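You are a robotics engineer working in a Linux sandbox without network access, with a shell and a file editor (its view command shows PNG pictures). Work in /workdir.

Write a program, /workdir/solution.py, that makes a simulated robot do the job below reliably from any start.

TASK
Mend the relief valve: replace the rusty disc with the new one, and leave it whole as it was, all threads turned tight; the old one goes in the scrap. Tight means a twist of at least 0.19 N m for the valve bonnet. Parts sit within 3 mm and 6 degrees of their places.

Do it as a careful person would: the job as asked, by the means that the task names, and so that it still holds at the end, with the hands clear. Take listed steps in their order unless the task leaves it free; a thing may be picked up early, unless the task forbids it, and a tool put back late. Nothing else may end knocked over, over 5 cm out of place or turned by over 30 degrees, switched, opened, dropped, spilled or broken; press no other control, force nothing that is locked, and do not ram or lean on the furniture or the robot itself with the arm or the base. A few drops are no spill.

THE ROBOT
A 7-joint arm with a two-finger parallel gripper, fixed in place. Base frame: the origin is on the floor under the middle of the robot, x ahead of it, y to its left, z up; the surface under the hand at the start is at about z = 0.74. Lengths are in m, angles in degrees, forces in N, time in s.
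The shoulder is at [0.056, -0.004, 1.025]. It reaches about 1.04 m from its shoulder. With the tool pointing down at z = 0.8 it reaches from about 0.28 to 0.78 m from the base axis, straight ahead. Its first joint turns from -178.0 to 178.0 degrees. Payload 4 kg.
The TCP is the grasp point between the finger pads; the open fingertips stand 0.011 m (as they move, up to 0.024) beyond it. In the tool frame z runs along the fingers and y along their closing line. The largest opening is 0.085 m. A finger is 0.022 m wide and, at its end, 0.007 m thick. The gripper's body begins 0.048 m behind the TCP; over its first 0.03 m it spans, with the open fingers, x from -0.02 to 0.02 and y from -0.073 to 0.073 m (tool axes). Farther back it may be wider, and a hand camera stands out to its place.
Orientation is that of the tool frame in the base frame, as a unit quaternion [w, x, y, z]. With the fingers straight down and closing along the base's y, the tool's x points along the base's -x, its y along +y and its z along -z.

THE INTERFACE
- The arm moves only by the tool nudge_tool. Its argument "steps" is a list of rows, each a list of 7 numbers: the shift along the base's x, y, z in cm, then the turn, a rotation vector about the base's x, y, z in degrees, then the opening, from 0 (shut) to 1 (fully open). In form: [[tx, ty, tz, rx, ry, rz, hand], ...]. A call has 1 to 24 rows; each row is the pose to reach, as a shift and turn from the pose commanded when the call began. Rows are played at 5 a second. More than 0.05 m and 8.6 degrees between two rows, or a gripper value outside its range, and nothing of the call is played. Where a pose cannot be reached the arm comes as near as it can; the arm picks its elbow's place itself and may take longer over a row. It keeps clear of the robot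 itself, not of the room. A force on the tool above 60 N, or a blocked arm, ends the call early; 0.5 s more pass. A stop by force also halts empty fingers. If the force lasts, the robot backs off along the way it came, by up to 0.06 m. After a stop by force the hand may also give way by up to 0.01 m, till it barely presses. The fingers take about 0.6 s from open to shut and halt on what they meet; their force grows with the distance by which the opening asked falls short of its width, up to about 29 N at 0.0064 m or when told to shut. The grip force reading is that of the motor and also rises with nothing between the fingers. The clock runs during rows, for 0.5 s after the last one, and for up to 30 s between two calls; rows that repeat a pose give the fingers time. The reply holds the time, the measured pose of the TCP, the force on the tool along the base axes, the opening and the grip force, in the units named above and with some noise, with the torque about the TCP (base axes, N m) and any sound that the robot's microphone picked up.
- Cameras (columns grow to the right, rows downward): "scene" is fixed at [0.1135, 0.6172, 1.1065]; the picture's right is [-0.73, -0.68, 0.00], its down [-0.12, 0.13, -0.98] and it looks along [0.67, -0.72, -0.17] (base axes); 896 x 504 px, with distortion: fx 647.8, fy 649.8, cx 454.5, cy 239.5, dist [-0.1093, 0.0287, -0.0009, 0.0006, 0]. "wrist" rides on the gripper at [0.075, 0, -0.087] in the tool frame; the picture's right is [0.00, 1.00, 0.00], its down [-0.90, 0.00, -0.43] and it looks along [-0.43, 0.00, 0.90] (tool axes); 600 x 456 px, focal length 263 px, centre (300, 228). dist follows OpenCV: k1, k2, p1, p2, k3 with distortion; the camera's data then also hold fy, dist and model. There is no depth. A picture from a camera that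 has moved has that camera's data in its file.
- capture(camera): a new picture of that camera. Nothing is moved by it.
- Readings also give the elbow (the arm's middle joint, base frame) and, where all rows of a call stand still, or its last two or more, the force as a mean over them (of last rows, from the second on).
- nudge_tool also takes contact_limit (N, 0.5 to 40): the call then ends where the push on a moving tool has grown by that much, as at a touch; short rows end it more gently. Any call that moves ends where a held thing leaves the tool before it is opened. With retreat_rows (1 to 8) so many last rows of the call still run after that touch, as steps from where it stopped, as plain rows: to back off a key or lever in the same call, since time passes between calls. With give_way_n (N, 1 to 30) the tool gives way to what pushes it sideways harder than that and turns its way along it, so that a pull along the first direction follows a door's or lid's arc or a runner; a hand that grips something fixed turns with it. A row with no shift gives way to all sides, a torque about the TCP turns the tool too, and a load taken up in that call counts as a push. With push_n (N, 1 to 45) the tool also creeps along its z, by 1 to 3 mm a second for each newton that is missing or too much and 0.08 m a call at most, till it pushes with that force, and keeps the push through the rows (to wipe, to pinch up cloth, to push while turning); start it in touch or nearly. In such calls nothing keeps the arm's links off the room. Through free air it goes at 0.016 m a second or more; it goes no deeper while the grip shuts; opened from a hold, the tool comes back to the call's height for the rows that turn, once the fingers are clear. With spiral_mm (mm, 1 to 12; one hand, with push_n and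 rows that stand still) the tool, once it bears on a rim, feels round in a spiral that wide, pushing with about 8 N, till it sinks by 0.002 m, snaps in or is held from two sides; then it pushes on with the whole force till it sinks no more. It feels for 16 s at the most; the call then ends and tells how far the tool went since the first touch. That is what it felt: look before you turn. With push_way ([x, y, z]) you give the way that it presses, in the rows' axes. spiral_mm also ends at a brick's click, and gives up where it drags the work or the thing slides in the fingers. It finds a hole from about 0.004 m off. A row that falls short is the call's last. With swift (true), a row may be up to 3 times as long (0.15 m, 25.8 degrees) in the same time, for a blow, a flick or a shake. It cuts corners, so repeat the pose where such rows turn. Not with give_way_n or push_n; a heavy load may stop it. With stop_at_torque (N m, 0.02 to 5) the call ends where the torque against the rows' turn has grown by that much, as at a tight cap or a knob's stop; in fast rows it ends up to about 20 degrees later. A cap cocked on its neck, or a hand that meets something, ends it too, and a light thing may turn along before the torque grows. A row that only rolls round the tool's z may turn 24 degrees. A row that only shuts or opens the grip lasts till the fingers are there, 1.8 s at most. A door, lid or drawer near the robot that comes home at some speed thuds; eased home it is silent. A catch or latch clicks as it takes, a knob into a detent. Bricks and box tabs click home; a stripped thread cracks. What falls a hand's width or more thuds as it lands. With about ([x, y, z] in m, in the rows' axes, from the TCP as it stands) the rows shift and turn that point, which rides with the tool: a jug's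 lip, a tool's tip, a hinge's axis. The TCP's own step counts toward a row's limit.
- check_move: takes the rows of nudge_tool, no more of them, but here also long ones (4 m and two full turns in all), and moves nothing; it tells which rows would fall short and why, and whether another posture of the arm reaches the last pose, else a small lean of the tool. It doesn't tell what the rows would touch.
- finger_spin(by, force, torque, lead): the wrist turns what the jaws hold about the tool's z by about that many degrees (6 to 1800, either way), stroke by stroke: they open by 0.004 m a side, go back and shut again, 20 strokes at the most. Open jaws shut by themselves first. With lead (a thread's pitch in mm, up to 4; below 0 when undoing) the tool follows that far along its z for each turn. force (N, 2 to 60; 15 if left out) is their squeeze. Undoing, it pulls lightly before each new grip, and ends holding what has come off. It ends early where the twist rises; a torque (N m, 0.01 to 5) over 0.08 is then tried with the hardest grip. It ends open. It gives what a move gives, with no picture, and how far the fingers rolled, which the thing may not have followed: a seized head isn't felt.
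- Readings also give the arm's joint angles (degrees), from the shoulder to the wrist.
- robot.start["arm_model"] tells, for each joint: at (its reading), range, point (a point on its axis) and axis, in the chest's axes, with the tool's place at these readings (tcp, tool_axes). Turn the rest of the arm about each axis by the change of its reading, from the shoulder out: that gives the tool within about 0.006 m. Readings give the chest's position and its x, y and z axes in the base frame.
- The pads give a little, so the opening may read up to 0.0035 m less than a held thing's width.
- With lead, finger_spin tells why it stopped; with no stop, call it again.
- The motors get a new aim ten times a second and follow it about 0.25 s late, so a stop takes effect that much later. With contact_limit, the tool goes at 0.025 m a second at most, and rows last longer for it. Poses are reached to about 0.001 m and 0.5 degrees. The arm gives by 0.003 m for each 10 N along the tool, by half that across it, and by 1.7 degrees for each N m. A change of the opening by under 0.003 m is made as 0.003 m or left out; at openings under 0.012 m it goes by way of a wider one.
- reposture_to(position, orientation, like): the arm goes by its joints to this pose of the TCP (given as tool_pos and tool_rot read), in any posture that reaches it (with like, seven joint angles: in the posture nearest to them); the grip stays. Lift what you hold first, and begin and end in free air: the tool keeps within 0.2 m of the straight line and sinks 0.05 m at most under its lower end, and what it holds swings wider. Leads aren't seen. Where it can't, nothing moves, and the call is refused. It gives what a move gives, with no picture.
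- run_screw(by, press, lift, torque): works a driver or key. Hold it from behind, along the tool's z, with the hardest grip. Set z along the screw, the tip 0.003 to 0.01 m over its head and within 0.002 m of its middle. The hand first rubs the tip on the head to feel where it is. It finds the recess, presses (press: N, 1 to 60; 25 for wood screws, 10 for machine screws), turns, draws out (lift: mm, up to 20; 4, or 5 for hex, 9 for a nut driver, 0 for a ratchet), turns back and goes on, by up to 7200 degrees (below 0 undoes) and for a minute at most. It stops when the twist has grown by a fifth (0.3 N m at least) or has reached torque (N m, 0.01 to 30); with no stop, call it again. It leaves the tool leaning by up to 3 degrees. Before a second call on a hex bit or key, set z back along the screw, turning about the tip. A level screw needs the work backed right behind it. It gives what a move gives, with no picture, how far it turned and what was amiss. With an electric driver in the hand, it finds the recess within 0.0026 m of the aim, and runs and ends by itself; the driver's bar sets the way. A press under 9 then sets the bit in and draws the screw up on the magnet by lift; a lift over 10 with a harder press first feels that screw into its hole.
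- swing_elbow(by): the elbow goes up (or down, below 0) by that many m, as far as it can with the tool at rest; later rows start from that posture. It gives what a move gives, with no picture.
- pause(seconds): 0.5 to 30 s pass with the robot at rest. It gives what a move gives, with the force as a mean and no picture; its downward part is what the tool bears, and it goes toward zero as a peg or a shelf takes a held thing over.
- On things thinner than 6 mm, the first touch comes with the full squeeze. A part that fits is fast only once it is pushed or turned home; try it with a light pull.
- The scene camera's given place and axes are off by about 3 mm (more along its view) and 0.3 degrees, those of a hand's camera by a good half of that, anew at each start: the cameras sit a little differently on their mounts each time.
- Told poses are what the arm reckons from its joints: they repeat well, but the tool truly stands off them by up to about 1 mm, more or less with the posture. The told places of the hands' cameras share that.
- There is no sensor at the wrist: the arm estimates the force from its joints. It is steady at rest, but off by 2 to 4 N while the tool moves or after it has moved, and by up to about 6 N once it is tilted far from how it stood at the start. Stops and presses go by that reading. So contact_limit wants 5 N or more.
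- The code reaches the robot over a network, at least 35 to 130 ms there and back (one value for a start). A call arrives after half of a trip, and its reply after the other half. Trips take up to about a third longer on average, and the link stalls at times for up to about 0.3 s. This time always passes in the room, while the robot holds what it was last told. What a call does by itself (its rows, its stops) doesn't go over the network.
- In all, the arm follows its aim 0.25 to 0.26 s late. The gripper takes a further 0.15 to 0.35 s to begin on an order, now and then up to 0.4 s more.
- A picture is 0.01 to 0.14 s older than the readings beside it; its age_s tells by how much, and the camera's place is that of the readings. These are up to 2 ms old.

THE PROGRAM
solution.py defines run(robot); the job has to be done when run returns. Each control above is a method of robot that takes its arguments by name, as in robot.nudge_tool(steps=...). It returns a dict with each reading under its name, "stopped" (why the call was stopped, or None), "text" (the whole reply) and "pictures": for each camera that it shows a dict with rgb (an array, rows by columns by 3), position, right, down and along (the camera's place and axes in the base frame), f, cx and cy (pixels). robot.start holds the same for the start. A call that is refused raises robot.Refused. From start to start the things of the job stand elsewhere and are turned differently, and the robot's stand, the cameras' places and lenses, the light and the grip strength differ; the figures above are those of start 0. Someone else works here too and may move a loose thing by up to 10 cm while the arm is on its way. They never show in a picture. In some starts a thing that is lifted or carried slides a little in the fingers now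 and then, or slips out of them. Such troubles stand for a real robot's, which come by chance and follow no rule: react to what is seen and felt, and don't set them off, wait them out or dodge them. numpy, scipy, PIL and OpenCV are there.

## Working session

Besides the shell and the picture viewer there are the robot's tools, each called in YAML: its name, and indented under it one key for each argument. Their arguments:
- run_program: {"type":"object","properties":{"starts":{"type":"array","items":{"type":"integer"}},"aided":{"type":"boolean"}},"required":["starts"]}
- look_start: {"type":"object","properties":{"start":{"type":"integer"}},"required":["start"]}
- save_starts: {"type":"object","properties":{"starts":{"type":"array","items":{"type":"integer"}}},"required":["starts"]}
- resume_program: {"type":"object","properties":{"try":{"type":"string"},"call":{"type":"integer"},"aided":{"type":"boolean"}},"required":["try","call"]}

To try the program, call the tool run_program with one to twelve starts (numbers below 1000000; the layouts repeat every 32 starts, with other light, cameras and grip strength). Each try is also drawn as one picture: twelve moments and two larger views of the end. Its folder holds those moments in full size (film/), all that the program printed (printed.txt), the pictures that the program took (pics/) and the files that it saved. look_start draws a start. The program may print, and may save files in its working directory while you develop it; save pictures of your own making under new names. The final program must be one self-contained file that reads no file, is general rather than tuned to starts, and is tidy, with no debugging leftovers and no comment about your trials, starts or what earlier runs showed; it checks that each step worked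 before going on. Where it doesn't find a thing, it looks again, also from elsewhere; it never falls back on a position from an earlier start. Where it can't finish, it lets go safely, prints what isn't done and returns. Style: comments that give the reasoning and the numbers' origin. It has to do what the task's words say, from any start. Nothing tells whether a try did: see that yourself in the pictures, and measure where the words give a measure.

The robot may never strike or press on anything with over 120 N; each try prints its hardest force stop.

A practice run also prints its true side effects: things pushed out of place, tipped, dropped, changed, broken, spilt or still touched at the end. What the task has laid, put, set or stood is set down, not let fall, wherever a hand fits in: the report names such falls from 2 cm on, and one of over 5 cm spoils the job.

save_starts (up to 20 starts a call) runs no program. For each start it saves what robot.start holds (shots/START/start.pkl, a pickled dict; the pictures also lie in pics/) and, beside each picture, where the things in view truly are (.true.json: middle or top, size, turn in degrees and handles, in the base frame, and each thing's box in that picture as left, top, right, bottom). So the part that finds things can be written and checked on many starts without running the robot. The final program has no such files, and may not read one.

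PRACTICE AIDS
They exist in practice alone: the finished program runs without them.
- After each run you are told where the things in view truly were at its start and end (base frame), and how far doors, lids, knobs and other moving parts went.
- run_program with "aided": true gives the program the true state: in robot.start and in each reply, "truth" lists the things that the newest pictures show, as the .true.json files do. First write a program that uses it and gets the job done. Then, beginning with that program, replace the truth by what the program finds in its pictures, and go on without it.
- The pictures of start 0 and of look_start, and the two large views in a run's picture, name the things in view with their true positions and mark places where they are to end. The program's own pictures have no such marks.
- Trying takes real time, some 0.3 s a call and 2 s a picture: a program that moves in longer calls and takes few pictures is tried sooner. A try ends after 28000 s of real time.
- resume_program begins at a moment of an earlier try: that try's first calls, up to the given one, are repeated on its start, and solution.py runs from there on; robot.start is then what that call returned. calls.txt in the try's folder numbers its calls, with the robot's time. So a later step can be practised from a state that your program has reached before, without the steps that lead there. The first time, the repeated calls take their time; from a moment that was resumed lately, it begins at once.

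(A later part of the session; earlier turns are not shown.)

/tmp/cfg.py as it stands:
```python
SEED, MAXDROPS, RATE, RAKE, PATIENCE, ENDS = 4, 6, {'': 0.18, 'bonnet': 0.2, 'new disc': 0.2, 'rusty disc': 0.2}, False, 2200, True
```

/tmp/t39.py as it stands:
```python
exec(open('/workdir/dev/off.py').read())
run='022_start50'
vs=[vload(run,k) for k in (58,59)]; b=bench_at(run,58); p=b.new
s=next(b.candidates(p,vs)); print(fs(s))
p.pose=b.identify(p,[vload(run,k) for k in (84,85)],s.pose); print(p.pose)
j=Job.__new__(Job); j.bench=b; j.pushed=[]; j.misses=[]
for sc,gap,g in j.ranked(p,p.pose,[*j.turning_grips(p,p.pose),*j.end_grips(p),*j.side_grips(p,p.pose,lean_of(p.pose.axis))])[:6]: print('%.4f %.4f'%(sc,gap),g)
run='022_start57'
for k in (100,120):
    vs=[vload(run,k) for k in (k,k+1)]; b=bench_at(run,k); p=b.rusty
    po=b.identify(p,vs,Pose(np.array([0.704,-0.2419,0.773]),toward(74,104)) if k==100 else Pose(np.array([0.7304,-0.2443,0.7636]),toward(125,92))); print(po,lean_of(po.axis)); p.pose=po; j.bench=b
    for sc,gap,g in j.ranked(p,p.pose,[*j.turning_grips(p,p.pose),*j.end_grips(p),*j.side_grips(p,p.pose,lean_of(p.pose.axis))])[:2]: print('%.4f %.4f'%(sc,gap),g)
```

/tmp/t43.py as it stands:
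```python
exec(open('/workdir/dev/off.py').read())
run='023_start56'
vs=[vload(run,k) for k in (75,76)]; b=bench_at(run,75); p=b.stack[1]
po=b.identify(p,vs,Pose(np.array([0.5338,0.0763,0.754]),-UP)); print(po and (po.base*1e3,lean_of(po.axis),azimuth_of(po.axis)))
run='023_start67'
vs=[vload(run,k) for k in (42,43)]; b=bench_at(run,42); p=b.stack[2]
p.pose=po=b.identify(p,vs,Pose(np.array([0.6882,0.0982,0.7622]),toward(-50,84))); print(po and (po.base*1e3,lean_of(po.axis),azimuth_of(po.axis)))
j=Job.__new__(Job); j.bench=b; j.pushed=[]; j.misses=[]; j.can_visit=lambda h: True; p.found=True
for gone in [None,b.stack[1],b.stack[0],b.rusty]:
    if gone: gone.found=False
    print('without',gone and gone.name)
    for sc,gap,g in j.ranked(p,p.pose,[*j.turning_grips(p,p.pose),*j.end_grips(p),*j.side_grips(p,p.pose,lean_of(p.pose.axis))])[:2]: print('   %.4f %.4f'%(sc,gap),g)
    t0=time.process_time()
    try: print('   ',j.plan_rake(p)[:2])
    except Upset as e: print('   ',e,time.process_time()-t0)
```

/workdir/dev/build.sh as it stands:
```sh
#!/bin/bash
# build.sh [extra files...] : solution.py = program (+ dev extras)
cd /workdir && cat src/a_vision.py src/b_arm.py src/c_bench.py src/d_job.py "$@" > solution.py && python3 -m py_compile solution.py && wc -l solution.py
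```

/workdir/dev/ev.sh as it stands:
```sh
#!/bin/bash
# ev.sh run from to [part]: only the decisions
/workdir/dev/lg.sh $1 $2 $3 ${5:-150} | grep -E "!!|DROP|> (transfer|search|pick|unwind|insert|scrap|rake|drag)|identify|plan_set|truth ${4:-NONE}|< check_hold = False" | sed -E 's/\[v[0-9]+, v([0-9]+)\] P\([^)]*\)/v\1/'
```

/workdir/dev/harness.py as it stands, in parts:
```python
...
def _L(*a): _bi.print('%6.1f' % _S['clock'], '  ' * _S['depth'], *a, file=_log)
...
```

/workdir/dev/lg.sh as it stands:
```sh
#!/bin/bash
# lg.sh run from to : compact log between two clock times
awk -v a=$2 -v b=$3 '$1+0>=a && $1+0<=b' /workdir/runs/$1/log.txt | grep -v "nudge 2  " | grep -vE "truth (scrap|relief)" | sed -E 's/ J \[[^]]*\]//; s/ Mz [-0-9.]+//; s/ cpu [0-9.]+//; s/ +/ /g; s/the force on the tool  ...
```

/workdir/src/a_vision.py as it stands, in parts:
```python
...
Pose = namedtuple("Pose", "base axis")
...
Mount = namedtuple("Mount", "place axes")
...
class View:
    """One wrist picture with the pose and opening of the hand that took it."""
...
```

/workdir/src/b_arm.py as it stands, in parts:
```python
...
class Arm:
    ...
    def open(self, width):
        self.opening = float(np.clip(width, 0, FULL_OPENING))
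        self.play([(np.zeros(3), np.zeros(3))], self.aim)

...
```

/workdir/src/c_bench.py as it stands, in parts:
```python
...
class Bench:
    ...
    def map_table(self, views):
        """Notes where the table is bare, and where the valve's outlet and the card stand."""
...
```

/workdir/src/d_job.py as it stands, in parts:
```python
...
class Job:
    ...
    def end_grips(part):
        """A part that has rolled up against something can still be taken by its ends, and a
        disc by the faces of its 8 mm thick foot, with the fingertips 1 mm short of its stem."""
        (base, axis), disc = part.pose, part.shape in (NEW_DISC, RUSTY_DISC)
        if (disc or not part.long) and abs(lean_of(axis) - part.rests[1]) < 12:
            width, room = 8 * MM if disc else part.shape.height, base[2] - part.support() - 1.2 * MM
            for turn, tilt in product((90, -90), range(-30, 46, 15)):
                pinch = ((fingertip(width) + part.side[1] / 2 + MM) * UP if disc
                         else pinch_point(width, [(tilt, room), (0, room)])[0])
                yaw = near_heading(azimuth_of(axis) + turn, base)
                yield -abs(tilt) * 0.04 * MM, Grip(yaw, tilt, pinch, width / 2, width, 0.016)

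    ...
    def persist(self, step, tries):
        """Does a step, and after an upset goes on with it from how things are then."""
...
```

View /tmp/a.png

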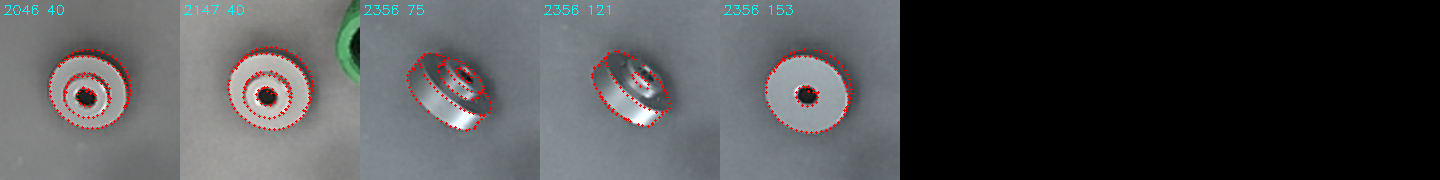

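```bash
cd /workdir && sed -i 's/product((90, -90), range(-30, 46, 15))/product((90, -90), range(-45, 46, 5))/' src/d_job.py && python3 /tmp/t43.py | head -6; python3 /tmp/t39.py | sed -n 3,5p; dev/build.sh dev/harness.py dev/drops.py /tmp/cfg.py; cp -r src /tmp/src_v8; cat runs/023_start67/calls.txt | awk '$2>286 && $2<295'; cat runs/022_start50/calls.txt | awk '$2>388 && $2<393'
```

```text
(array([534.63,  83.89, 755.8 ]), 89.99858380924915, -34.470375507487375)
(array([688.21,  98.22, 762.21]), 83.55159206555135, -49.68970124907513)
without None
   -0.0086 -0.0093 Grip(yaw=40.310298750924865, tilt=0, pinch=array([0.  , 0.  , 0.01]), height=np.float64(0.0185), width=np.float64(0.037), spare=0.016)
   -0.0091 -0.0078 Grip(yaw=-139.68970124907514, tilt=0, pinch=array([0.  , 0.  , 0.01]), height=np.float64(0.0185), width=np.float64(0.037), spare=0.016)
    the lower spring plate is in the way 2.457793504999999
0.0025 0.0011 Grip(yaw=-7.806962347627351, tilt=45, pinch=array([0.  , 0.  , 0.03]), height=0.004, width=0.008, spare=0.016)
0.0014 0.0000 Grip(yaw=-7.806962347627351, tilt=40, pinch=array([0.  , 0.  , 0.03]), height=0.004, width=0.008, spare=0.016)
0.0002 -0.0011 Grip(yaw=-7.806962347627351, tilt=35, pinch=array([0.  , 0.  , 0.03]), height=0.004, width=0.008, spare=0.016)
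2175 solution.py
224 286.4 s pause
225 287.6 s nudge_tool
226 290.1 s pause
227 291.1 s nudge_tool
228 292.2 s nudge_tool
229 293.6 s nudge_tool
230 294.6 s pause
231 294.7 s capture
305 388.1 s pause
306 389.4 s nudge_tool
307 392.0 s pause
308 392.9 s nudge_tool
```

```bash
cd /workdir && cat > dev/resume.py <<'E'


# ===================== DEV ONLY: restore the notes of an earlier try =====================
def _mend3(self):
    load = lambda k: _pk.load(open('/workdir/runs/%s/v%03d.pkl' % (RUN, k), 'rb'))
    d = load(VIEW); b = self.bench
    self.white, self.mount = d['white'], Mount(*d['mount'])
    b.valve, b.tray = d['valve'], d['tray']
    b.map_table([View(*load(k)['shot'], self.white, self.mount) for k in range(1, 5)])
    for p in b.parts:
        q = d['parts'][p.name]; p.pose = q[0] and Pose(*q[0]); p.found = q[1]; p.placed = p.name in PLACED
    self.arm.opening = self.arm.width
    try:
        self.persist(self.swap_discs, 40)
        self.persist(self.screw_on, 3)
    except Exception: _L(_tb.format_exc()); raise
Job.mend = _mend3
E
cat > /tmp/cfg2.py <<'E'
RUN, VIEW, PLACED, PATIENCE = '023_start67', 40, (), 1800
E
dev/build.sh dev/harness.py dev/resume.py /tmp/cfg2.py
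```

```text
2162 solution.py
```

resume_program:
  try: "023_start67"
  call: 226
  aided: true

```text
start 67: the program ran to its end; ended at 987 s after 539 calls; force stops 0; side effects: none; picture: runs/024_start67/film.png
truly, at the start (base frame, m): new disc middle [0.555, -0.034, 0.792], turned -3.0 degrees; valve bonnet middle [0.68, 0.05, 0.858], turned -90.0 degrees; scrap top [0.69, -0.26, 0.744], turned -90.0 degrees
truly, at the end (base frame, m): valve bonnet middle [0.68, 0.05, 0.858], turned -71.0 degrees; rusty disc middle [0.69, -0.26, 0.796], turned -116.0 degrees; scrap top [0.69, -0.26, 0.744], turned -90.0 degrees; relief valve leaflet middle [0.945, 0.061, 0.873], turned -105.0 degrees; scrap tray middle [0.69, -0.26, 0.755], turned -90.0 degrees
The valve has its new disc and is tight; the rusty disc is in the scrap.
t=987 views=99 311 lower spring plate is in way; 346 spindle guide is in way; 390 rusty disc is in way; 449 SLIP 2; ; 487 spring can't be gripped where it lies; 539 SLIP 4;
```

```bash
cd /workdir && dev/ev.sh 024_start67 385 640 "valve spring" | head -50; cat > /tmp/cfg2.py <<'E'
RUN, VIEW, PLACED, PATIENCE = '022_start50', 58, ('rusty disc',), 1800
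E
dev/build.sh dev/harness.py dev/resume.py /tmp/cfg2.py
```

```text
 388.2 > transfer spring table
 390.0 > rake spring
 390.0 !! Blocked rake the rusty disc is in the way
 390.0 > transfer rusty disc table
 390.0 > pick rusty disc G(yaw 5 tilt 0 pinch [0. 0. 6.2] spare 22)
 411.5 < plan_set_aside = H([ 0.5597 -0.17 0.8113] -19 0.0)
 426.2 > transfer spring table
 428.5 > pick spring G(yaw 40 tilt -5 pinch [ 0. 0. 10.9] spare 16)
 443.3 truth valve spring [0.7, 0.085, 0.764] 90
 447.4 truth valve spring [0.701, 0.087, 0.806] 91
 447.4 < plan_set_aside = H([0.5796 0.3006 0.7651] 30 0.0)
 448.6 !! Upset travel stopped in row 2: the held thing left the tool
 452.3 > search spring
 457.6 truth valve spring [0.84, 0.159, 0.755] 90
 469.9 < identify spring v32 = P([0.8547 0.1511 0.7506] lean 90.0 az 155)
 469.9 > transfer spring table
 472.6 > rake spring
 487.4 !! Upset transfer the spring can't be gripped where it lies
 491.1 > search spring
 497.5 truth valve spring [0.811, 0.101, 0.754] 90
 509.3 < identify spring v36 = P([0.829 0.0998 0.7514] lean 90.0 az 178)
 509.3 > transfer spring table
 512.3 > pick spring G(yaw -2 tilt 39 pinch [-1.5 0. 14.8] spare 22)
 527.3 truth valve spring [0.811, 0.1, 0.754] 90
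 531.5 truth valve spring [0.811, 0.1, 0.827] 90
 531.5 < plan_set_aside = H([0.5641 0.2914 0.7673] 119 -51.0)
 539.1 !! Upset travel stopped in row 4: the held thing left the tool
 542.6 > search spring
 550.5 truth valve spring [0.568, 0.309, 0.755] 90
 561.7 < identify spring v44 = P([0.5612 0.3264 0.7541] lean 90.0 az -69)
 561.7 > transfer spring table
 565.6 > pick spring G(yaw 111 tilt 39 pinch [-1.5 0. 14.8] spare 22)
 582.8 truth valve spring [0.568, 0.309, 0.754] 90
 586.6 truth valve spring [0.568, 0.309, 0.804] 90
 586.6 < plan_set_aside = H([0.564 0.3204 0.7669] 121 -50.9)
 593.3 truth valve spring [0.571, 0.309, 0.8] 180
 593.3 < check_hold = False
 595.7 < plan_set_aside = H([0.5714 0.3156 0.77 ] 120 -41.6)
 599.5 truth valve spring [0.577, 0.306, 0.801] 171
 607.4 > transfer rusty disc tray
 607.4 > pick rusty disc G(yaw -19 tilt 0 pinch [0. 0. 6.2] spare 22)
 629.7 > scrap
2162 solution.py
```

resume_program:
  try: "022_start50"
  call: 307
  aided: true

```text
start 50: the program ran to its end; ended at 1015 s after 410 calls; force stops 0; side effects: none; picture: runs/025_start50/film.png
truly, at the start (base frame, m): new disc middle [0.772, 0.041, 0.792], turned -177.0 degrees; valve bonnet middle [0.68, 0.15, 0.858], turned -90.0 degrees; scrap top [0.69, -0.16, 0.744], turned -90.0 degrees; scrap tray middle [0.69, -0.16, 0.755], turned -90.0 degrees
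truly, at the end (base frame, m): valve bonnet middle [0.68, 0.15, 0.858], turned -84.0 degrees; rusty disc middle [0.691, -0.16, 0.796], turned -118.0 degrees; scrap top [0.69, -0.16, 0.744], turned -90.0 degrees; relief valve leaflet middle [0.983, 0.1, 0.873], turned -93.0 degrees; scrap tray middle [0.69, -0.16, 0.755], turned -90.0 degrees
The valve has its new disc and is tight; the rusty disc is in the scrap.
t=1015 views=76 670 spindle guide is not where it was
```

```bash
cd /workdir; dev/lg.sh 025_start50 390 480 150 | grep -vE "travel|look_at" | head -70; cat > /tmp/cfg.py <<'E'
SEED, MAXDROPS, RATE, RAKE, PATIENCE, ENDS = 5, 6, {'': 0.18, 'bonnet': 0.1, 'new disc': 0.35, 'rusty disc': 0.3}, False, 2200, False
E
dev/build.sh dev/harness.py dev/drops.py /tmp/cfg.py
```

```text
 393.1 . nudge 1 [0.7142, 0.1072, 0.9025] F [0.4, 1.5, 1.9] w 0.026
 394.7 . nudge 1 [0.7142, 0.1077, 0.9029] F [0.5, 1.0, 1.7] w 0.0851
 396.2 . nudge 4 [0.6567, 0.0269, 1.0012] F [0.5, 1.7, 1.7] w 0.0851
 397.3 view 1 [0.657 0.0271 1.0014] w 0.0851
 399.1 . nudge 5 [0.6345, 0.1651, 1.0005] F [-0.1, -0.4, 2.7] w 0.0851
 400.2 view 2 [0.6345 0.1655 1.0016] w 0.0851
 400.2 candidate S(P([0.8694 0.0454 0.7568] lean 100.0 az 84) e0.43 c0.73 n163 m2.1)
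 414.2 . nudge 9 [0.8401, 0.0216, 0.983] F [-1.6, 1.9, -0.2] w 0.0851
 415.0 . nudge 1 [0.8403, 0.0225, 0.9606] F [-2.3, 0.5, 3.4] w 0.0851
 416.2 view 3 [0.8402 0.0218 0.9587] w 0.0851
 417.4 . nudge 1 [0.8397, 0.0214, 0.983] F [0.1, 1.2, 2.7] w 0.0851
 419.0 . nudge 4 [0.8306, 0.1217, 0.8875] F [-2.1, 0.8, 3.0] w 0.0851
 421.1 truth new disc [0.878, 0.097, 0.75] 97
 421.1 truth spring plate [0.65, 0.29, 0.747] 0
 421.1 truth valve bonnet [0.581, 0.051, 0.8] 0
 421.1 view 4 [0.8305 0.1213 0.8549] w 0.0851
 421.1 fit [v3, v4] S(P([0.8704 0.0456 0.7612] lean 100.0 az 85) e0.31 c0.79 n259 m1.4) moved [ 1. 0.2 -0. ]
 421.1 fit [v3, v4] S(P([0.8712 0.0452 0.7554] lean 96.5 az 82) e0.45 c0.81 n257 m3.3) moved [ 0.7 -0.1 0. ]
 421.1 fit [v3, v4] S(P([0.8706 0.0452 0.7554] lean 96.5 az 79) e0.36 c0.82 n258 m2.1) moved [-0.2 -0.3 0. ]
 421.1 fit [v3, v4] S(P([0.8719 0.0451 0.7554] lean 96.5 az 84) e0.39 c0.79 n258 m2.4) moved [-0.2 -0. 0. ]
 421.1 fit [v3, v4] S(P([0.8695 0.0454 0.7554] lean 96.5 az 76) e0.34 c0.79 n258 m1.8) moved [ 0.3 -0.5 0. ]
 421.1 fit [v3, v4] S(P([0.8682 0.0456 0.7554] lean 96.5 az 74) e0.30 c0.79 n257 m1.3) moved [ 0.6 -0.7 0. ]
 421.1 fit [v3, v4] S(P([0.8715 0.0462 0.7554] lean 96.5 az 88) e0.30 c0.80 n257 m1.3) moved [-0.2 -0.8 -0. ]
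 421.1 fit [v3, v4] S(P([0.8737 0.047 0.7554] lean 96.5 az 92) e0.26 c0.66 n258 m0.6) moved [ 0.4 0. -0. ]
 421.1 fit [v3, v4] S(P([0.8646 0.0466 0.7554] lean 96.5 az 70) e0.27 c0.69 n258 m0.8) moved [ 0.5 -0.3 0. ]
 421.1 fit [v3, v4] S(P([0.8714 0.0451 0.7554] lean 96.5 az 82) e0.45 c0.81 n257 m3.2) moved [-0.1 -0.1 0. ]
 421.1 < identify new disc [v3, v4] P([0.8694 0.0454 0.7568] lean 100.0 az 84) = P([0.8714 0.0451 0.7554] lean 96.5 az 82)
 421.1 > transfer new disc table
 421.1 < can_visit H([0.8504 0.052 0.7767] -8 45.0) = True
 421.1 > pick new disc G(yaw -8 tilt 45 pinch [ 0. 0. 30.8] spare 16)
 421.1 > approach new disc G(yaw -8 tilt 45 pinch [ 0. 0. 30.8] spare 16)
 429.8 . nudge 1 [0.8307, 0.1212, 0.8877] F [-2.5, -0.8, 0.3] w 0.0235
 430.8 . nudge 1 [0.8304, 0.121, 0.8996] F [-0.5, 1.9, 1.5] w 0.0235
 432.4 . nudge 5 [0.8504, 0.0521, 0.9393] F [-1.1, 0.2, 1.6] w 0.0235
 434.2 . nudge 5 [0.8498, 0.0516, 0.8122] F [-1.9, 0.7, 2.6] w 0.0235
 435.4 view 5 [0.8498 0.0518 0.8123] w 0.0235
 435.4 fit [v5] S(P([0.8708 0.0458 0.7554] lean 96.5 az 82) e0.63 c0.86 n122 m4.1) moved [0. 0.1 0. ]
 436.4 . nudge 1 [0.8504, 0.0529, 0.8122] F [-1.6, 0.0, 2.0] w 0.0235
 438.4 . nudge 7 G [0.8496, 0.0529, 0.7794] F [-1.4, 0.9, 5.4] w 0.0235
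 439.6 view 6 [0.8496 0.0528 0.7796] w 0.0235
 439.6 fit [v6] S(P([0.8704 0.0457 0.7554] lean 96.5 az 82) e0.58 c0.63 n167 m3.1) moved [-0.4 -0.1 0. ]
 441.1 . nudge 3 G [0.85, 0.053, 0.7773] F [-1.4, 0.3, 4.6] w 0.0235
 442.7 . nudge 1 [0.8498, 0.0529, 0.7771] F [-1.4, 0.7, 4.5] w 0.0079
 443.8 truth new disc [0.878, 0.097, 0.754] 91
 443.8 view 7 [0.8498 0.0529 0.7771] w 0.0079
 443.8 fit [v7] S(P([0.867 0.0475 0.755 ] lean 89.9 az 82) e0.61 c0.55 n162 m2.9) moved [-1.2 0.7 0. ]
 445.4 . nudge 4 [0.8496, 0.0524, 0.7874] F [-0.7, 0.0, -0.5] w 0.0079
 445.4 > set_aside
 445.4 > lift_clear
 448.9 . nudge 14 [0.8501, 0.0527, 0.9446] F [-0.6, 1.3, -1.3] w 0.0079
 448.9 > check_hold
 450.0 truth new disc [0.878, 0.097, 0.921] 91
 450.0 view 8 [0.8499 0.0527 0.9441] w 0.0079
 450.0 fit [v8] S(P([0.8674 0.0472 0.9219] lean 89.9 az 82) e0.43 c0.53 n162 m1.6) moved [ 0.3 -0.1 0. ]
 450.0 < check_hold = True
 450.0 < can_visit H([ 0.5214 -0.1074 0.7824] -10 -6.5) = True
 450.0 < plan_set_aside = H([ 0.5214 -0.1074 0.7824] -10 -6.5)
 456.6 . nudge 22 [0.5608, -0.0877, 0.901] F [2.7, 2.3, -0.4] w 0.0079
 457.9 . nudge 3 [0.5215, -0.1068, 0.855] F [0.7, 0.3, 1.8] w 0.0079
 459.1 . nudge 3 [0.5209, -0.1069, 0.8219] F [-0.1, 0.3, -0.1] w 0.0079
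 459.1 > check_hold
 460.2 truth new disc [0.525, -0.06, 0.79] 92
 460.2 view 9 [ 0.521 -0.1074 0.8224] w 0.0079
 460.2 fit [v9] S(P([ 0.5145 -0.1095 0.7948] lean 90.8 az 80) e0.40 c0.57 n161 m1.5) moved [ 0.4 -0.1 0. ]
 460.2 < check_hold = False
 460.2 > lift_clear
 462.8 . nudge 1 [0.5209, -0.1074, 0.8223] F [0.1, 0.1, -0.3] w 0.0079
 462.8 > check_hold
 463.9 view 10 [ 0.5209 -0.1074 0.8223] w 0.0079
 463.9 fit [v10] S(P([ 0.5141 -0.1096 0.7888] lean 90.4 az 80) e0.62 c0.60 n165 m3.2) moved [ 0.3 -0.1 0. ]
2175 solution.py
```

run_program:
  starts: [68,69,70,71,72,73,74,75]
  aided: true

```text
start 68: the program ran to its end; ended at 757 s after 527 calls; force stops 0; side effects: none; picture: runs/026_start68/film.png
truly, at the start (base frame, m): new disc middle [0.62, 0.295, 0.792], turned -122.0 degrees; valve bonnet middle [0.68, 0.2, 0.858], turned -90.0 degrees; scrap top [0.69, -0.11, 0.744], turned -90.0 degrees
truly, at the end (base frame, m): valve bonnet middle [0.68, 0.2, 0.858], turned 47.0 degrees; rusty disc middle [0.69, -0.109, 0.796], turned -118.0 degrees; scrap top [0.69, -0.11, 0.744], turned -90.0 degrees; relief valve leaflet middle [0.929, 0.237, 0.873], turned -101.0 degrees; scrap tray middle [0.69, -0.11, 0.755], turned -90.0 degrees
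The valve has its new disc and is tight; the rusty disc is in the scrap.
t=757 views=96 129 DROP bonnet; 300 SLIP 8;

start 69: the program ran to its end; ended at 1121 s after 854 calls; force stops 0; side effects: none; picture: runs/026_start69/film.png
truly, at the start (base frame, m): new disc middle [0.555, 0.1, 0.792], turned 174.0 degrees; valve bonnet middle [0.68, 0.1, 0.858], turned -90.0 degrees; scrap top [0.69, -0.21, 0.744], turned -90.0 degrees; scrap tray middle [0.69, -0.21, 0.755], turned -90.0 degrees
truly, at the end (base frame, m): valve bonnet middle [0.68, 0.1, 0.858], turned -80.0 degrees; rusty disc middle [0.691, -0.21, 0.796], turned -19.0 degrees; scrap top [0.69, -0.209, 0.744], turned -90.0 degrees; relief valve leaflet middle [0.936, 0.19, 0.873], turned -73.0 degrees; scrap tray middle [0.69, -0.209, 0.755], turned -90.0 degrees
The valve has its new disc and is tight; the rusty disc is in the scrap.
t=1121 views=165 126 DROP bonnet; 179 DROP bonnet; 232 DROP bonnet; 410 DROP spindle guide; 455 DROP spindle guide; 507 DROP rusty disc; 573 something is in way; 585 something is in way; 597 something is in way; 609 something is in way; 620 something is in way; 632 something is in way; 644 something is in way; 655 something is in way; 667 something is in way

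start 70: the program ran to its end; ended at 1157 s after 866 calls; force stops 0; side effects: none; picture: runs/026_start70/film.png
truly, at the start (base frame, m): new disc middle [0.724, -0.001, 0.792], turned -168.0 degrees; valve bonnet middle [0.68, 0.1, 0.858], turned -90.0 degrees; scrap top [0.69, -0.21, 0.744], turned -90.0 degrees
truly, at the end (base frame, m): valve bonnet middle [0.68, 0.1, 0.858], turned -78.0 degrees; rusty disc middle [0.688, -0.211, 0.796], turned 47.0 degrees; scrap top [0.69, -0.21, 0.744], turned -90.0 degrees; relief valve leaflet middle [0.958, 0.179, 0.873], turned -106.0 degrees; scrap tray middle [0.69, -0.21, 0.755], turned -90.0 degrees
The valve has its new disc and is tight; the rusty disc is in the scrap.
t=1156 views=157 122 SLIP 7; ; 348 DROP rusty disc; 584 SLIP 5; ; 662 DROP lower spring plate; 751 DROP spring; 882 spring is not where it was

start 71: the program ran to its end; ended at 1026 s after 801 calls; force stops 0; side effects: none; picture: runs/026_start71/film.png
truly, at the start (base frame, m): new disc middle [0.609, 0.027, 0.792], turned 169.0 degrees; valve bonnet middle [0.68, 0.1, 0.858], turned -90.0 degrees; scrap top [0.69, -0.21, 0.744], turned -90.0 degrees
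truly, at the end (base frame, m): valve bonnet middle [0.68, 0.1, 0.858], turned -82.0 degrees; rusty disc middle [0.691, -0.21, 0.796], turned -116.0 degrees; scrap top [0.69, -0.21, 0.744], turned -90.0 degrees; relief valve leaflet middle [0.903, 0.173, 0.873], turned -69.0 degrees; scrap tray middle [0.69, -0.21, 0.755], turned -90.0 degrees
The valve has its new disc and is tight; the rusty disc is in the scrap.
t=1026 views=151 223 DROP lower spring plate; 425 something is in way; 432 DROP lower spring plate; 685 SLIP 11;; 741 spring is not where it was; 822 DROP upper spring plate

start 72: the program ran to its end; ended at 868 s after 640 calls; force stops 0; side effects: none; picture: runs/026_start72/film.png
truly, at the start (base frame, m): new disc middle [0.64, 0.125, 0.792], turned 75.0 degrees; valve bonnet middle [0.68, 0.25, 0.858], turned -90.0 degrees; scrap top [0.69, -0.06, 0.744], turned -90.0 degrees
truly, at the end (base frame, m): valve bonnet middle [0.68, 0.25, 0.858], turned -89.0 degrees; rusty disc middle [0.69, -0.06, 0.796], turned -119.0 degrees; scrap top [0.69, -0.06, 0.744], turned -90.0 degrees; relief valve leaflet middle [0.958, 0.339, 0.873], turned -97.0 degrees; scrap tray middle [0.69, -0.06, 0.755], turned -90.0 degrees
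The valve has its new disc and is tight; the rusty disc is in the scrap.
t=868 views=117 191 DROP spring; 238 DROP lower spring plate; 281 DROP spindle guide; 394 DROP new disc; 442 DROP new disc; 490 DROP new disc

start 73: the program ran to its end; ended at 989 s after 709 calls; force stops 0; side effects: none; picture: runs/026_start73/film.png
truly, at the start (base frame, m): new disc middle [0.817, 0.036, 0.792], turned 40.0 degrees; valve bonnet middle [0.73, 0.1, 0.858], turned -90.0 degrees; scrap top [0.74, -0.21, 0.744], turned -90.0 degrees
truly, at the end (base frame, m): valve bonnet middle [0.73, 0.1, 0.858], turned 20.0 degrees; rusty disc middle [0.74, -0.211, 0.796], turned -115.0 degrees; scrap top [0.74, -0.21, 0.744], turned -90.0 degrees; relief valve leaflet middle [1.04, 0.21, 0.873], turned -91.0 degrees; scrap tray middle [0.74, -0.21, 0.755], turned -90.0 degrees
The valve has its new disc and is tight; the rusty disc is in the scrap.
t=989 views=134 137 SLIP 8; ; 257 DROP spring; 296 DROP spring; 336 DROP spring; 376 DROP spring; 419 DROP spring; 498 DROP spindle guide; 642 spindle guide is not where it was

start 74: the program ran to its end; ended at 1183 s after 846 calls; force stops 0; side effects: none; picture: runs/026_start74/film.png
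truly, at the start (base frame, m): new disc middle [0.557, -0.025, 0.792], turned -142.0 degrees; valve bonnet middle [0.68, 0.05, 0.858], turned -90.0 degrees; scrap top [0.69, -0.26, 0.744], turned -90.0 degrees; scrap tray middle [0.69, -0.26, 0.755], turned -90.0 degrees
truly, at the end (base frame, m): valve bonnet middle [0.68, 0.05, 0.858], turned -76.0 degrees; rusty disc middle [0.69, -0.26, 0.796], turned -116.0 degrees; scrap top [0.69, -0.26, 0.744], turned -90.0 degrees; relief valve leaflet middle [0.962, 0.017, 0.873], turned -70.0 degrees; scrap tray middle [0.69, -0.26, 0.755], turned -90.0 degrees
The valve has its new disc and is tight; the rusty disc is in the scrap.
t=1183 views=155 225 DROP lower spring plate; 373 DROP new disc; 464 DROP new disc; 524 DROP new disc; 570 fingers met something on their way down; 622 DROP new disc; 667 fingers met something on their way down; 815 DROP new disc

start 75: the program ran to its end; ended at 1120 s after 824 calls; force stops 0; side effects: none; picture: runs/026_start75/film.png
truly, at the start (base frame, m): new disc middle [0.707, 0.019, 0.792], turned -138.0 degrees; valve bonnet middle [0.73, 0.15, 0.858], turned -90.0 degrees; scrap top [0.74, -0.16, 0.744], turned -90.0 degrees; scrap tray middle [0.74, -0.16, 0.755], turned -90.0 degrees
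truly, at the end (base frame, m): valve bonnet middle [0.73, 0.15, 0.858], turned -87.0 degrees; rusty disc middle [0.741, -0.16, 0.796], turned -121.0 degrees; scrap top [0.74, -0.16, 0.744], turned -90.0 degrees; relief valve leaflet middle [0.987, 0.289, 0.873], turned -105.0 degrees; scrap tray middle [0.74, -0.16, 0.755], turned -90.0 degrees
The valve has its new disc and is tight; the rusty disc is in the scrap.
t=1120 views=153 163 DROP upper spring plate; 208 DROP spring; 364 DROP rusty disc; 512 DROP rusty disc; 611 DROP rusty disc
```

```bash
cd /workdir; dev/lg.sh 026_start69 530 600 150 | grep -vE "travel|look_at|fit \[v[0-9]+, " | head -70; echo; dev/lg.sh 026_start69 660 700 150 | grep -vE "travel|look_at" | head -30; echo;  dev/lg.sh 026_start71 410 428 150 | grep -vE "travel|look_at" | head -30
```

```text
 531.6 view 75 [ 0.6768 -0.1937 0.872 ] w 0.0852
 532.4 . nudge 1 [0.6769, -0.1943, 0.8854] F [-0.7, -0.2, 0.3] w 0.0852
 534.1 . nudge 4 [0.6992, -0.0963, 0.8865] F [-1.3, -0.1, -0.8] w 0.0852
 534.9 . nudge 1 [0.6996, -0.0964, 0.8722] F [-1.2, -0.1, 0.7] w 0.0852
 535.9 view 76 [ 0.6994 -0.0965 0.8718] w 0.0852
 535.9 < identify rusty disc [v75, v76] P([ 0.6896 -0.175 0.7648] lean 96.5 az 92) = P([ 0.6904 -0.1768 0.7608] lean 69.3 az 96)
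 535.9 > transfer rusty disc table
 535.9 < can_visit H([ 0.6875 -0.1489 0.7777] -84 0.0) = True
 535.9 > pick rusty disc G(yaw -84 tilt 0 pinch [0. 0. 6.3] spare 22)
 535.9 > approach rusty disc G(yaw -84 tilt 0 pinch [0. 0. 6.3] spare 22)
 542.7 . nudge 1 [0.6996, -0.0971, 0.886] F [-1.1, -1.5, 0.3] w 0.0852
 544.2 . nudge 1 [0.6997, -0.0971, 0.8862] F [-1.1, -1.4, 0.6] w 0.0336
 545.0 . nudge 1 [0.6996, -0.0971, 0.899] F [-2.6, 0.8, -1.2] w 0.0336
 547.9 . nudge 12 [0.6872, -0.1483, 0.8976] F [-0.7, 0.4, 0.2] w 0.0336
 550.0 view 77 [ 0.6873 -0.1489 0.8388] w 0.0336
 550.0 fit [v77] S(P([ 0.6898 -0.1775 0.7608] lean 69.3 az 96) e0.68 c0.62 n198 m4.2) moved [0. 0.5 0. ]
 550.8 . nudge 1 [0.6863, -0.1496, 0.8389] F [-1.1, 0.7, 0.6] w 0.0336
 553.8 . nudge 12 G [0.6866, -0.1497, 0.7808] F [-0.5, 0.9, 0.1] w 0.0336
 554.8 view 78 [ 0.6866 -0.1497 0.7808] w 0.0336
 554.8 fit [v78] S(P([ 0.6895 -0.1782 0.7608] lean 69.3 az 96) e0.68 c0.69 n205 m4.7) moved [ 0.3 -0. 0. ]
 556.1 . nudge 3 G [0.6865, -0.1495, 0.7779] F [-0.7, 0.3, 0.8] w 0.0336
 557.4 . nudge 1 [0.6859, -0.1502, 0.778] F [-0.4, 0.3, 0.1] w 0.0108
 558.5 truth rusty disc [0.683, -0.129, 0.775] 70
 558.5 view 79 [ 0.6859 -0.1502 0.778 ] w 0.0108
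 558.5 fit [v79] S(P([ 0.6887 -0.1779 0.7608] lean 69.3 az 96) e0.66 c0.72 n158 m4.2) moved [-0.2 -0.2 0. ]
 560.0 . nudge 4 [0.6867, -0.1506, 0.7878] F [0.1, -0.5, -1.9] w 0.0108
 560.0 > set_aside
 560.0 > lift_clear
 560.9 > check_hold
 562.0 truth rusty disc [0.683, -0.129, 0.801] 70
 562.0 view 80 [ 0.6861 -0.1506 0.8041] w 0.0108
 562.0 fit [v80] S(P([ 0.6888 -0.1783 0.7869] lean 69.3 az 96) e0.62 c0.72 n161 m3.9) moved [-0.1 -0.1 0. ]
 562.0 < check_hold = True
 562.0 < can_visit H([ 0.5474 -0.1391 0.758 ] -16 27.4) = True
 562.0 < plan_set_aside = H([ 0.5474 -0.1391 0.758 ] -16 27.4)
 566.3 . nudge 13 [0.5472, -0.1387, 0.8095] F [1.2, -2.1, -4.0] w 0.0108
 567.1 . nudge 1 [0.5475, -0.1387, 0.7981] F [1.1, -3.2, -2.3] w 0.0108
 567.1 > check_hold
 568.1 truth rusty disc [0.53, -0.134, 0.786] 97
 568.1 view 81 [ 0.5476 -0.1389 0.7985] w 0.0108
 568.1 fit [v81] S(P([ 0.5789 -0.1481 0.7961] lean 96.8 az 164) e0.58 c0.83 n157 m3.9) moved [0. 0. 0.]
 568.1 < check_hold = True
 568.1 > set_down H([ 0.5474 -0.1391 0.758 ] -16 27.4) 0.7400
 570.7 . nudge 8 G [0.5479, -0.1387, 0.7677] F [0.2, -2.1, -1.4] w 0.0108 stopped in row 8: TOUCH
 571.9 . nudge 2 G [0.5478, -0.1386, 0.7677] F [0.1, -2.2, -1.2] w 0.0108 stopped in row 2: TOUCH
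 571.9 > check_hold
 572.9 truth rusty disc [0.53, -0.133, 0.756] 97
 572.9 view 82 [ 0.5478 -0.1387 0.7677] w 0.0108
 572.9 fit [v82] S(P([ 0.5792 -0.1478 0.7652] lean 96.6 az 164) e0.59 c0.87 n158 m4.2) moved [0.1 0.1 0. ]
 572.9 < check_hold = True
 572.9 !! Upset set_down something is in the way
 572.9 > recover something is in the way
 572.9 > set_aside
 572.9 > lift_clear
 574.2 . nudge 3 [0.5479, -0.139, 0.7946] F [0.6, -0.8, -3.4] w 0.0108
 574.2 > check_hold
 575.2 truth rusty disc [0.53, -0.134, 0.782] 97
 575.2 view 83 [ 0.548 -0.1389 0.7944] w 0.0108
 575.2 fit [v83] S(P([ 0.5793 -0.1481 0.792 ] lean 96.7 az 164) e0.58 c0.86 n159 m4.1) moved [0.1 0. 0. ]
 575.2 < check_hold = True
 575.2 < can_visit H([ 0.4675 -0.1411 0.758 ] 26 27.4) = True
 575.2 < plan_set_aside = H([ 0.4675 -0.1411 0.758 ] 26 27.4)
 578.8 . nudge 8 [0.4678, -0.1415, 0.8099] F [-0.2, -2.1, -3.0] w 0.0108
 579.5 . nudge 1 [0.4673, -0.1404, 0.7981] F [-0.9, -1.8, -2.9] w 0.0108
 579.5 > check_hold
 580.6 truth rusty disc [0.451, -0.148, 0.786] 98
 580.6 view 84 [ 0.4672 -0.1404 0.7982] w 0.0108
 580.6 fit [v84] S(P([ 0.4966 -0.1262 0.7958] lean 96.9 az -154) e0.58 c0.86 n159 m4.1) moved [0.1 0. 0. ]
 580.6 < check_hold = True
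 580.6 > set_down H([ 0.4675 -0.1411 0.758 ] 26 27.4) 0.7400

 660.9 . nudge 8 [0.4781, 0.3588, 0.8097] F [-1.6, -0.8, -3.0] w 0.0108
 661.6 . nudge 1 [0.4777, 0.3578, 0.7976] F [-2.0, -0.3, -2.6] w 0.0108
 661.6 > check_hold
 662.7 view 105 [0.4779 0.3579 0.798 ] w 0.0108
 662.7 fit [v105] S(P([0.5027 0.3791 0.7955] lean 96.7 az -139) e0.61 c0.85 n157 m4.4) moved [-0. 0.1 0. ]
 662.7 < check_hold = True
 662.7 > set_down H([0.4778 0.3583 0.758 ] 41 27.4) 0.7400
 665.2 . nudge 8 G [0.4777, 0.358, 0.7681] F [-1.7, -1.7, -0.4] w 0.0108 stopped in row 8: TOUCH
 666.4 . nudge 2 G [0.4774, 0.3578, 0.7681] F [-1.3, -1.7, -0.7] w 0.0108 stopped in row 2: TOUCH
 666.4 > check_hold
 667.4 truth rusty disc [0.464, 0.346, 0.756] 97
 667.4 view 106 [0.4776 0.3579 0.7681] w 0.0108
 667.4 fit [v106] S(P([0.5023 0.3792 0.7655] lean 96.5 az -139) e0.63 c0.86 n157 m4.6) moved [-0. 0.1 0. ]
 667.4 < check_hold = True
 667.4 !! Upset set_down something is in the way
 667.4 > recover something is in the way
 667.4 > set_aside
 667.4 > lift_clear
 668.7 . nudge 3 [0.4783, 0.3582, 0.7943] F [-1.5, -1.3, -3.9] w 0.0108
 668.7 > check_hold
 669.7 view 107 [0.478 0.3582 0.7939] w 0.0108
 669.7 fit [v107] S(P([0.5028 0.3794 0.7914] lean 96.6 az -139) e0.60 c0.86 n157 m4.3) moved [-0. 0.1 0. ]
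 669.7 < check_hold = True
 669.7 < can_visit H([0.5577 0.3685 0.758 ] 37 27.4) = True
 669.7 < plan_set_aside = H([0.5577 0.3685 0.758 ] 37 27.4)
 672.7 . nudge 6 [0.5575, 0.368, 0.8093] F [-1.9, -1.1, -3.3] w 0.0108
 673.4 . nudge 1 [0.5577, 0.3684, 0.7975] F [0.1, -0.6, -2.5] w 0.0108
 673.4 > check_hold
 674.5 view 108 [0.5575 0.3683 0.7974] w 0.0108
 674.5 fit [v108] S(P([0.5838 0.3876 0.7949] lean 96.6 az -144) e0.60 c0.85 n156 m4.3) moved [-0. 0.1 0. ]

 410.0 view 64 [ 0.5482 -0.1104 0.8117] w 0.0308
 410.0 fit [v64] S(P([ 0.5503 -0.101 0.787 ] lean 0.5 az 168) e0.29 c0.76 n144 m0.8) moved [ 0.1 -1. -0. ]
 410.0 < check_hold = False
 410.0 > lift_clear
 411.3 . nudge 1 [0.5482, -0.1104, 0.8116] F [0.8, -0.1, -0.7] w 0.0308
 411.3 > check_hold
 412.4 view 65 [ 0.5482 -0.1104 0.8116] w 0.0308
 412.4 fit [v65] S(P([ 0.5507 -0.097 0.7835] lean 11.1 az 81) e0.35 c0.90 n141 m1.6) moved [-0.2 0. 0. ]
 412.4 < check_hold = True
 412.4 < can_visit H([ 0.5462 -0.1184 0.7651] -102 -62.2) = True
 412.4 < plan_set_aside = H([ 0.5462 -0.1184 0.7651] -102 -62.2)
 413.4 . nudge 1 [0.5479, -0.1105, 0.8158] F [-0.1, -2.0, -1.4] w 0.0308
 416.9 > check_hold
 418.0 view 66 [ 0.5455 -0.1186 0.8051] w 0.0308
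 418.0 fit [v66] S(P([ 0.5493 -0.0991 0.7802] lean 0.5 az 175) e0.35 c0.81 n142 m1.4) moved [0.1 1.1 0. ]
 418.0 < check_hold = True
 418.0 > set_down H([ 0.5462 -0.1184 0.7651] -102 -62.2) 0.7400
 420.2 . nudge 7 G [0.5462, -0.1183, 0.7771] F [1.1, 0.8, 0.3] w 0.0308 stopped in row 7: TOUCH
 421.4 . nudge 2 G [0.5464, -0.1181, 0.7764] F [-0.2, 1.7, 3.6] w 0.0308 stopped in row 2: TOUCH
 422.7 . nudge 2 G [0.5463, -0.1186, 0.7756] F [-0.1, 0.8, 3.0] w 0.0308 stopped in row 2: TOUCH
 423.8 . nudge 2 G [0.5462, -0.1184, 0.7761] F [-0.7, 0.7, 1.9] w 0.0308 stopped in row 2: TOUCH
 423.8 > check_hold
 424.8 view 67 [ 0.5462 -0.1186 0.7766] w 0.0308
 424.8 fit [v67] S(P([ 0.5502 -0.0996 0.7515] lean 0.8 az 130) e0.39 c0.84 n142 m1.9) moved [0.2 0.9 0. ]
 424.8 < check_hold = True
 424.8 !! Upset set_down something is in the way
 424.8 > recover something is in the way
 424.8 > set_aside
 424.8 > lift_clear
 426.4 . nudge 4 [0.5462, -0.1177, 0.8163] F [0.5, -1.1, -0.8] w 0.0308
```

```bash
cd /workdir && ls && wc -l src/*.py && cat dev/build.sh && grep -n "def plan_set_aside" -A95 src/d_job.py src/c_bench.py | head -200
```

```text
__pycache__
dev
pics
runs
shots
solution.py
src
start0
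   536 src/a_vision.py
   239 src/b_arm.py
   434 src/c_bench.py
   835 src/d_job.py
  2044 total
#!/bin/bash
# build.sh [extra files...] : solution.py = program (+ dev extras)
cd /workdir && cat src/a_vision.py src/b_arm.py src/c_bench.py src/d_job.py "$@" > solution.py && python3 -m py_compile solution.py && wc -l solution.py
src/d_job.py:534:    def plan_set_aside(self):
src/d_job.py-535-        """Where and how to put the held part down: upright if the grip allows, else so that
src/d_job.py-536-        the next grip can turn it further."""
src/d_job.py-537-        part, _, grip = self.hold
src/d_job.py-538-        now = self.held_pose()
src/d_job.py-539-        as_it_is = min(part.rests, key=lambda rest: abs(rest - lean_of(now.axis)))
src/d_job.py-540-        posts, spots = self.bench.posts(part), self.bench.spots(part, part.middle(now))
src/d_job.py-541-        opening = grip.width + grip.spare
src/d_job.py-542-
src/d_job.py-543-        def suits(hand, lean):
src/d_job.py-544-            if not (hand.reachable() and hand.raised(max(0.92 - hand.tcp[2], 0.05)).reachable()
src/d_job.py-545-                    and clearance(hand.balls(opening), posts) > 0.015):
src/d_job.py-546-                return False
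src/d_job.py-547-            pose = self.held_pose(hand)
src/d_job.py-548-            onward = self.ranked(part, pose, self.turning_grips(part, pose) if lean else [])
src/d_job.py-549-            return (not lean or any(gap > 0.006 and abs(g.yaw - heading_of(pose.base)) < 100
src/d_job.py-550-                                    for _, gap, g in onward)) and self.can_visit(hand)
src/d_job.py-551-
src/d_job.py-552-        for lean in self.better_leans(part, now) + [as_it_is]:
src/d_job.py-553-            corner, rest = self.hand_for(now.base, lean).headroom(grip.width)
src/d_job.py-554-            if lean == as_it_is or (corner > TABLE - MM and rest > TABLE + MM):
src/d_job.py-555-                for spot, turn in product(spots[::7 if lean else 1], TURNS):
src/d_job.py-556-                    if suits(self.hand_for(spot, lean, turn), lean):
src/d_job.py-557-                        return self.hand_for(spot, lean, turn)
src/d_job.py-558-        raise GiveUp(f"there is no place to put the {part.name} down")
src/d_job.py-559-
src/d_job.py-560-    def set_aside(self):
src/d_job.py-561-        """Puts the held part on a free spot of the table."""
src/d_job.py-562-        for _ in range(3):
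src/d_job.py-563-            self.lift_clear()
src/d_job.py-564-            hand = self.plan_set_aside()
src/d_job.py-565-            self.travel(hand.raised(0.04 + self.doubt))
src/d_job.py-566-            if self.check_hold() or self.doubt:
src/d_job.py-567-                break
src/d_job.py-568-        self.set_down(hand, TABLE)
src/d_job.py-569-
src/d_job.py-570-    def scrap(self):
src/d_job.py-571-        """Stands the held part in the middle of the tray, which may have been moved."""
src/d_job.py-572-        bench = self.bench
src/d_job.py-573-        self.lift_clear()
src/d_job.py-574-        # The first look is from high enough to pass over the rim, wherever that is now.
src/d_job.py-575-        for rise in (0.07, 0.04):
src/d_job.py-576-            for _ in range(4):
src/d_job.py-577-                hand = self.hand_for(bench.tray[0], support=TRAY_FLOOR)
src/d_job.py-578-                if not hand.raised(rise + self.doubt).reachable():
src/d_job.py-579-                    raise Upset("the tray can't be reached with this grip")
src/d_job.py-580-                self.travel(hand.raised(rise + self.doubt))
src/d_job.py-581-                aimed_at, bench.tray = bench.tray[0], self.refind_tray()
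src/d_job.py-582-                if bench.in_tray(aimed_at, 0.045):
src/d_job.py-583-                    break
src/d_job.py-584-        if not self.check_hold():
src/d_job.py-585-            raise Upset("the rusty disc has slid in the fingers")
src/d_job.py-586-        part = self.set_down(hand, TRAY_FLOOR)
src/d_job.py-587-        part.placed = bool(bench.in_tray(part.middle(), 0.02))
src/d_job.py-588-
src/d_job.py-589-    def refind_tray(self):
src/d_job.py-590-        bench = self.bench
src/d_job.py-591-        tray = (bench.find_tray([self.look()])
src/d_job.py-592-                or bench.find_tray(self.look_at(bench.tray[0], 0.27, 0.07)))
src/d_job.py-593-        if not tray:
src/d_job.py-594-            raise GiveUp("the scrap tray is gone")
src/d_job.py-595-        return tray
src/d_job.py-596-
src/d_job.py-597-    def insert(self):
src/d_job.py-598-        """Lowers the held part onto its seat in the valve."""
src/d_job.py-599-        arm, bench, part = self.arm, self.bench, self.hold.part
src/d_job.py-600-        seat = bench.seat_of(part).base
src/d_job.py-601-
src/d_job.py-602-        def still_in_place():
src/d_job.py-603-            if not self.check_hold():
src/d_job.py-604-                raise Upset(f"the {part.name} has slid in the fingers")
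src/d_job.py-605-
src/d_job.py-606-        if not bench.in_valve(part):
src/d_job.py-607-            seated = self.hand_for(seat, support=part.seat)
src/d_job.py-608-            above = seated.raised(self.lift_needed(seated, bench.posts(part), 0))
src/d_job.py-609-            # A part that hangs lower than it did would strike the valve, so there is a look
src/d_job.py-610-            # just beside it, and the last stretch is felt along.
src/d_job.py-611-            side = (part.shape.radius + 0.04) * unit((arm.tcp - above.tcp) * [1, 1, 0])
src/d_job.py-612-            self.travel(above.shifted(side))
src/d_job.py-613-            still_in_place()
src/d_job.py-614-            if not arm.feel(-side, 0.005):
src/d_job.py-615-                arm.go(above.shifted(side), 0.01)
src/d_job.py-616-                raise Upset(f"the {part.name} touched the valve from the side")
src/d_job.py-617-        still_in_place()
src/d_job.py-618-        # Where it catches on an edge, try around: first by a little more than a plate's play.
src/d_job.py-619-        for offset in [np.zeros(3), *ring(0.7 * MM, 0, 4), *ring(1.5 * MM, 0, 8)]:
src/d_job.py-620-            arm.centre(self.hold.pose.base, seat + offset)
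src/d_job.py-621-            arm.feel((seat[2] - 3 * MM - self.held_pose().base[2]) * UP, 0.0015)
src/d_job.py-622-            if self.held_pose().base[2] < seat[2] + 2.4 * MM:
src/d_job.py-623-                break
src/d_job.py-624-            if not offset.any():
src/d_job.py-625-                still_in_place()
src/d_job.py-626-            arm.go(arm.aim.raised(3 * MM))
src/d_job.py-627-        else:
src/d_job.py-628-            # The part below may have been knocked askew, so that one is looked at again.
src/d_job.py-629-            for below in [p for p in bench.others(part) if bench.in_valve(p)][-1:]:
```

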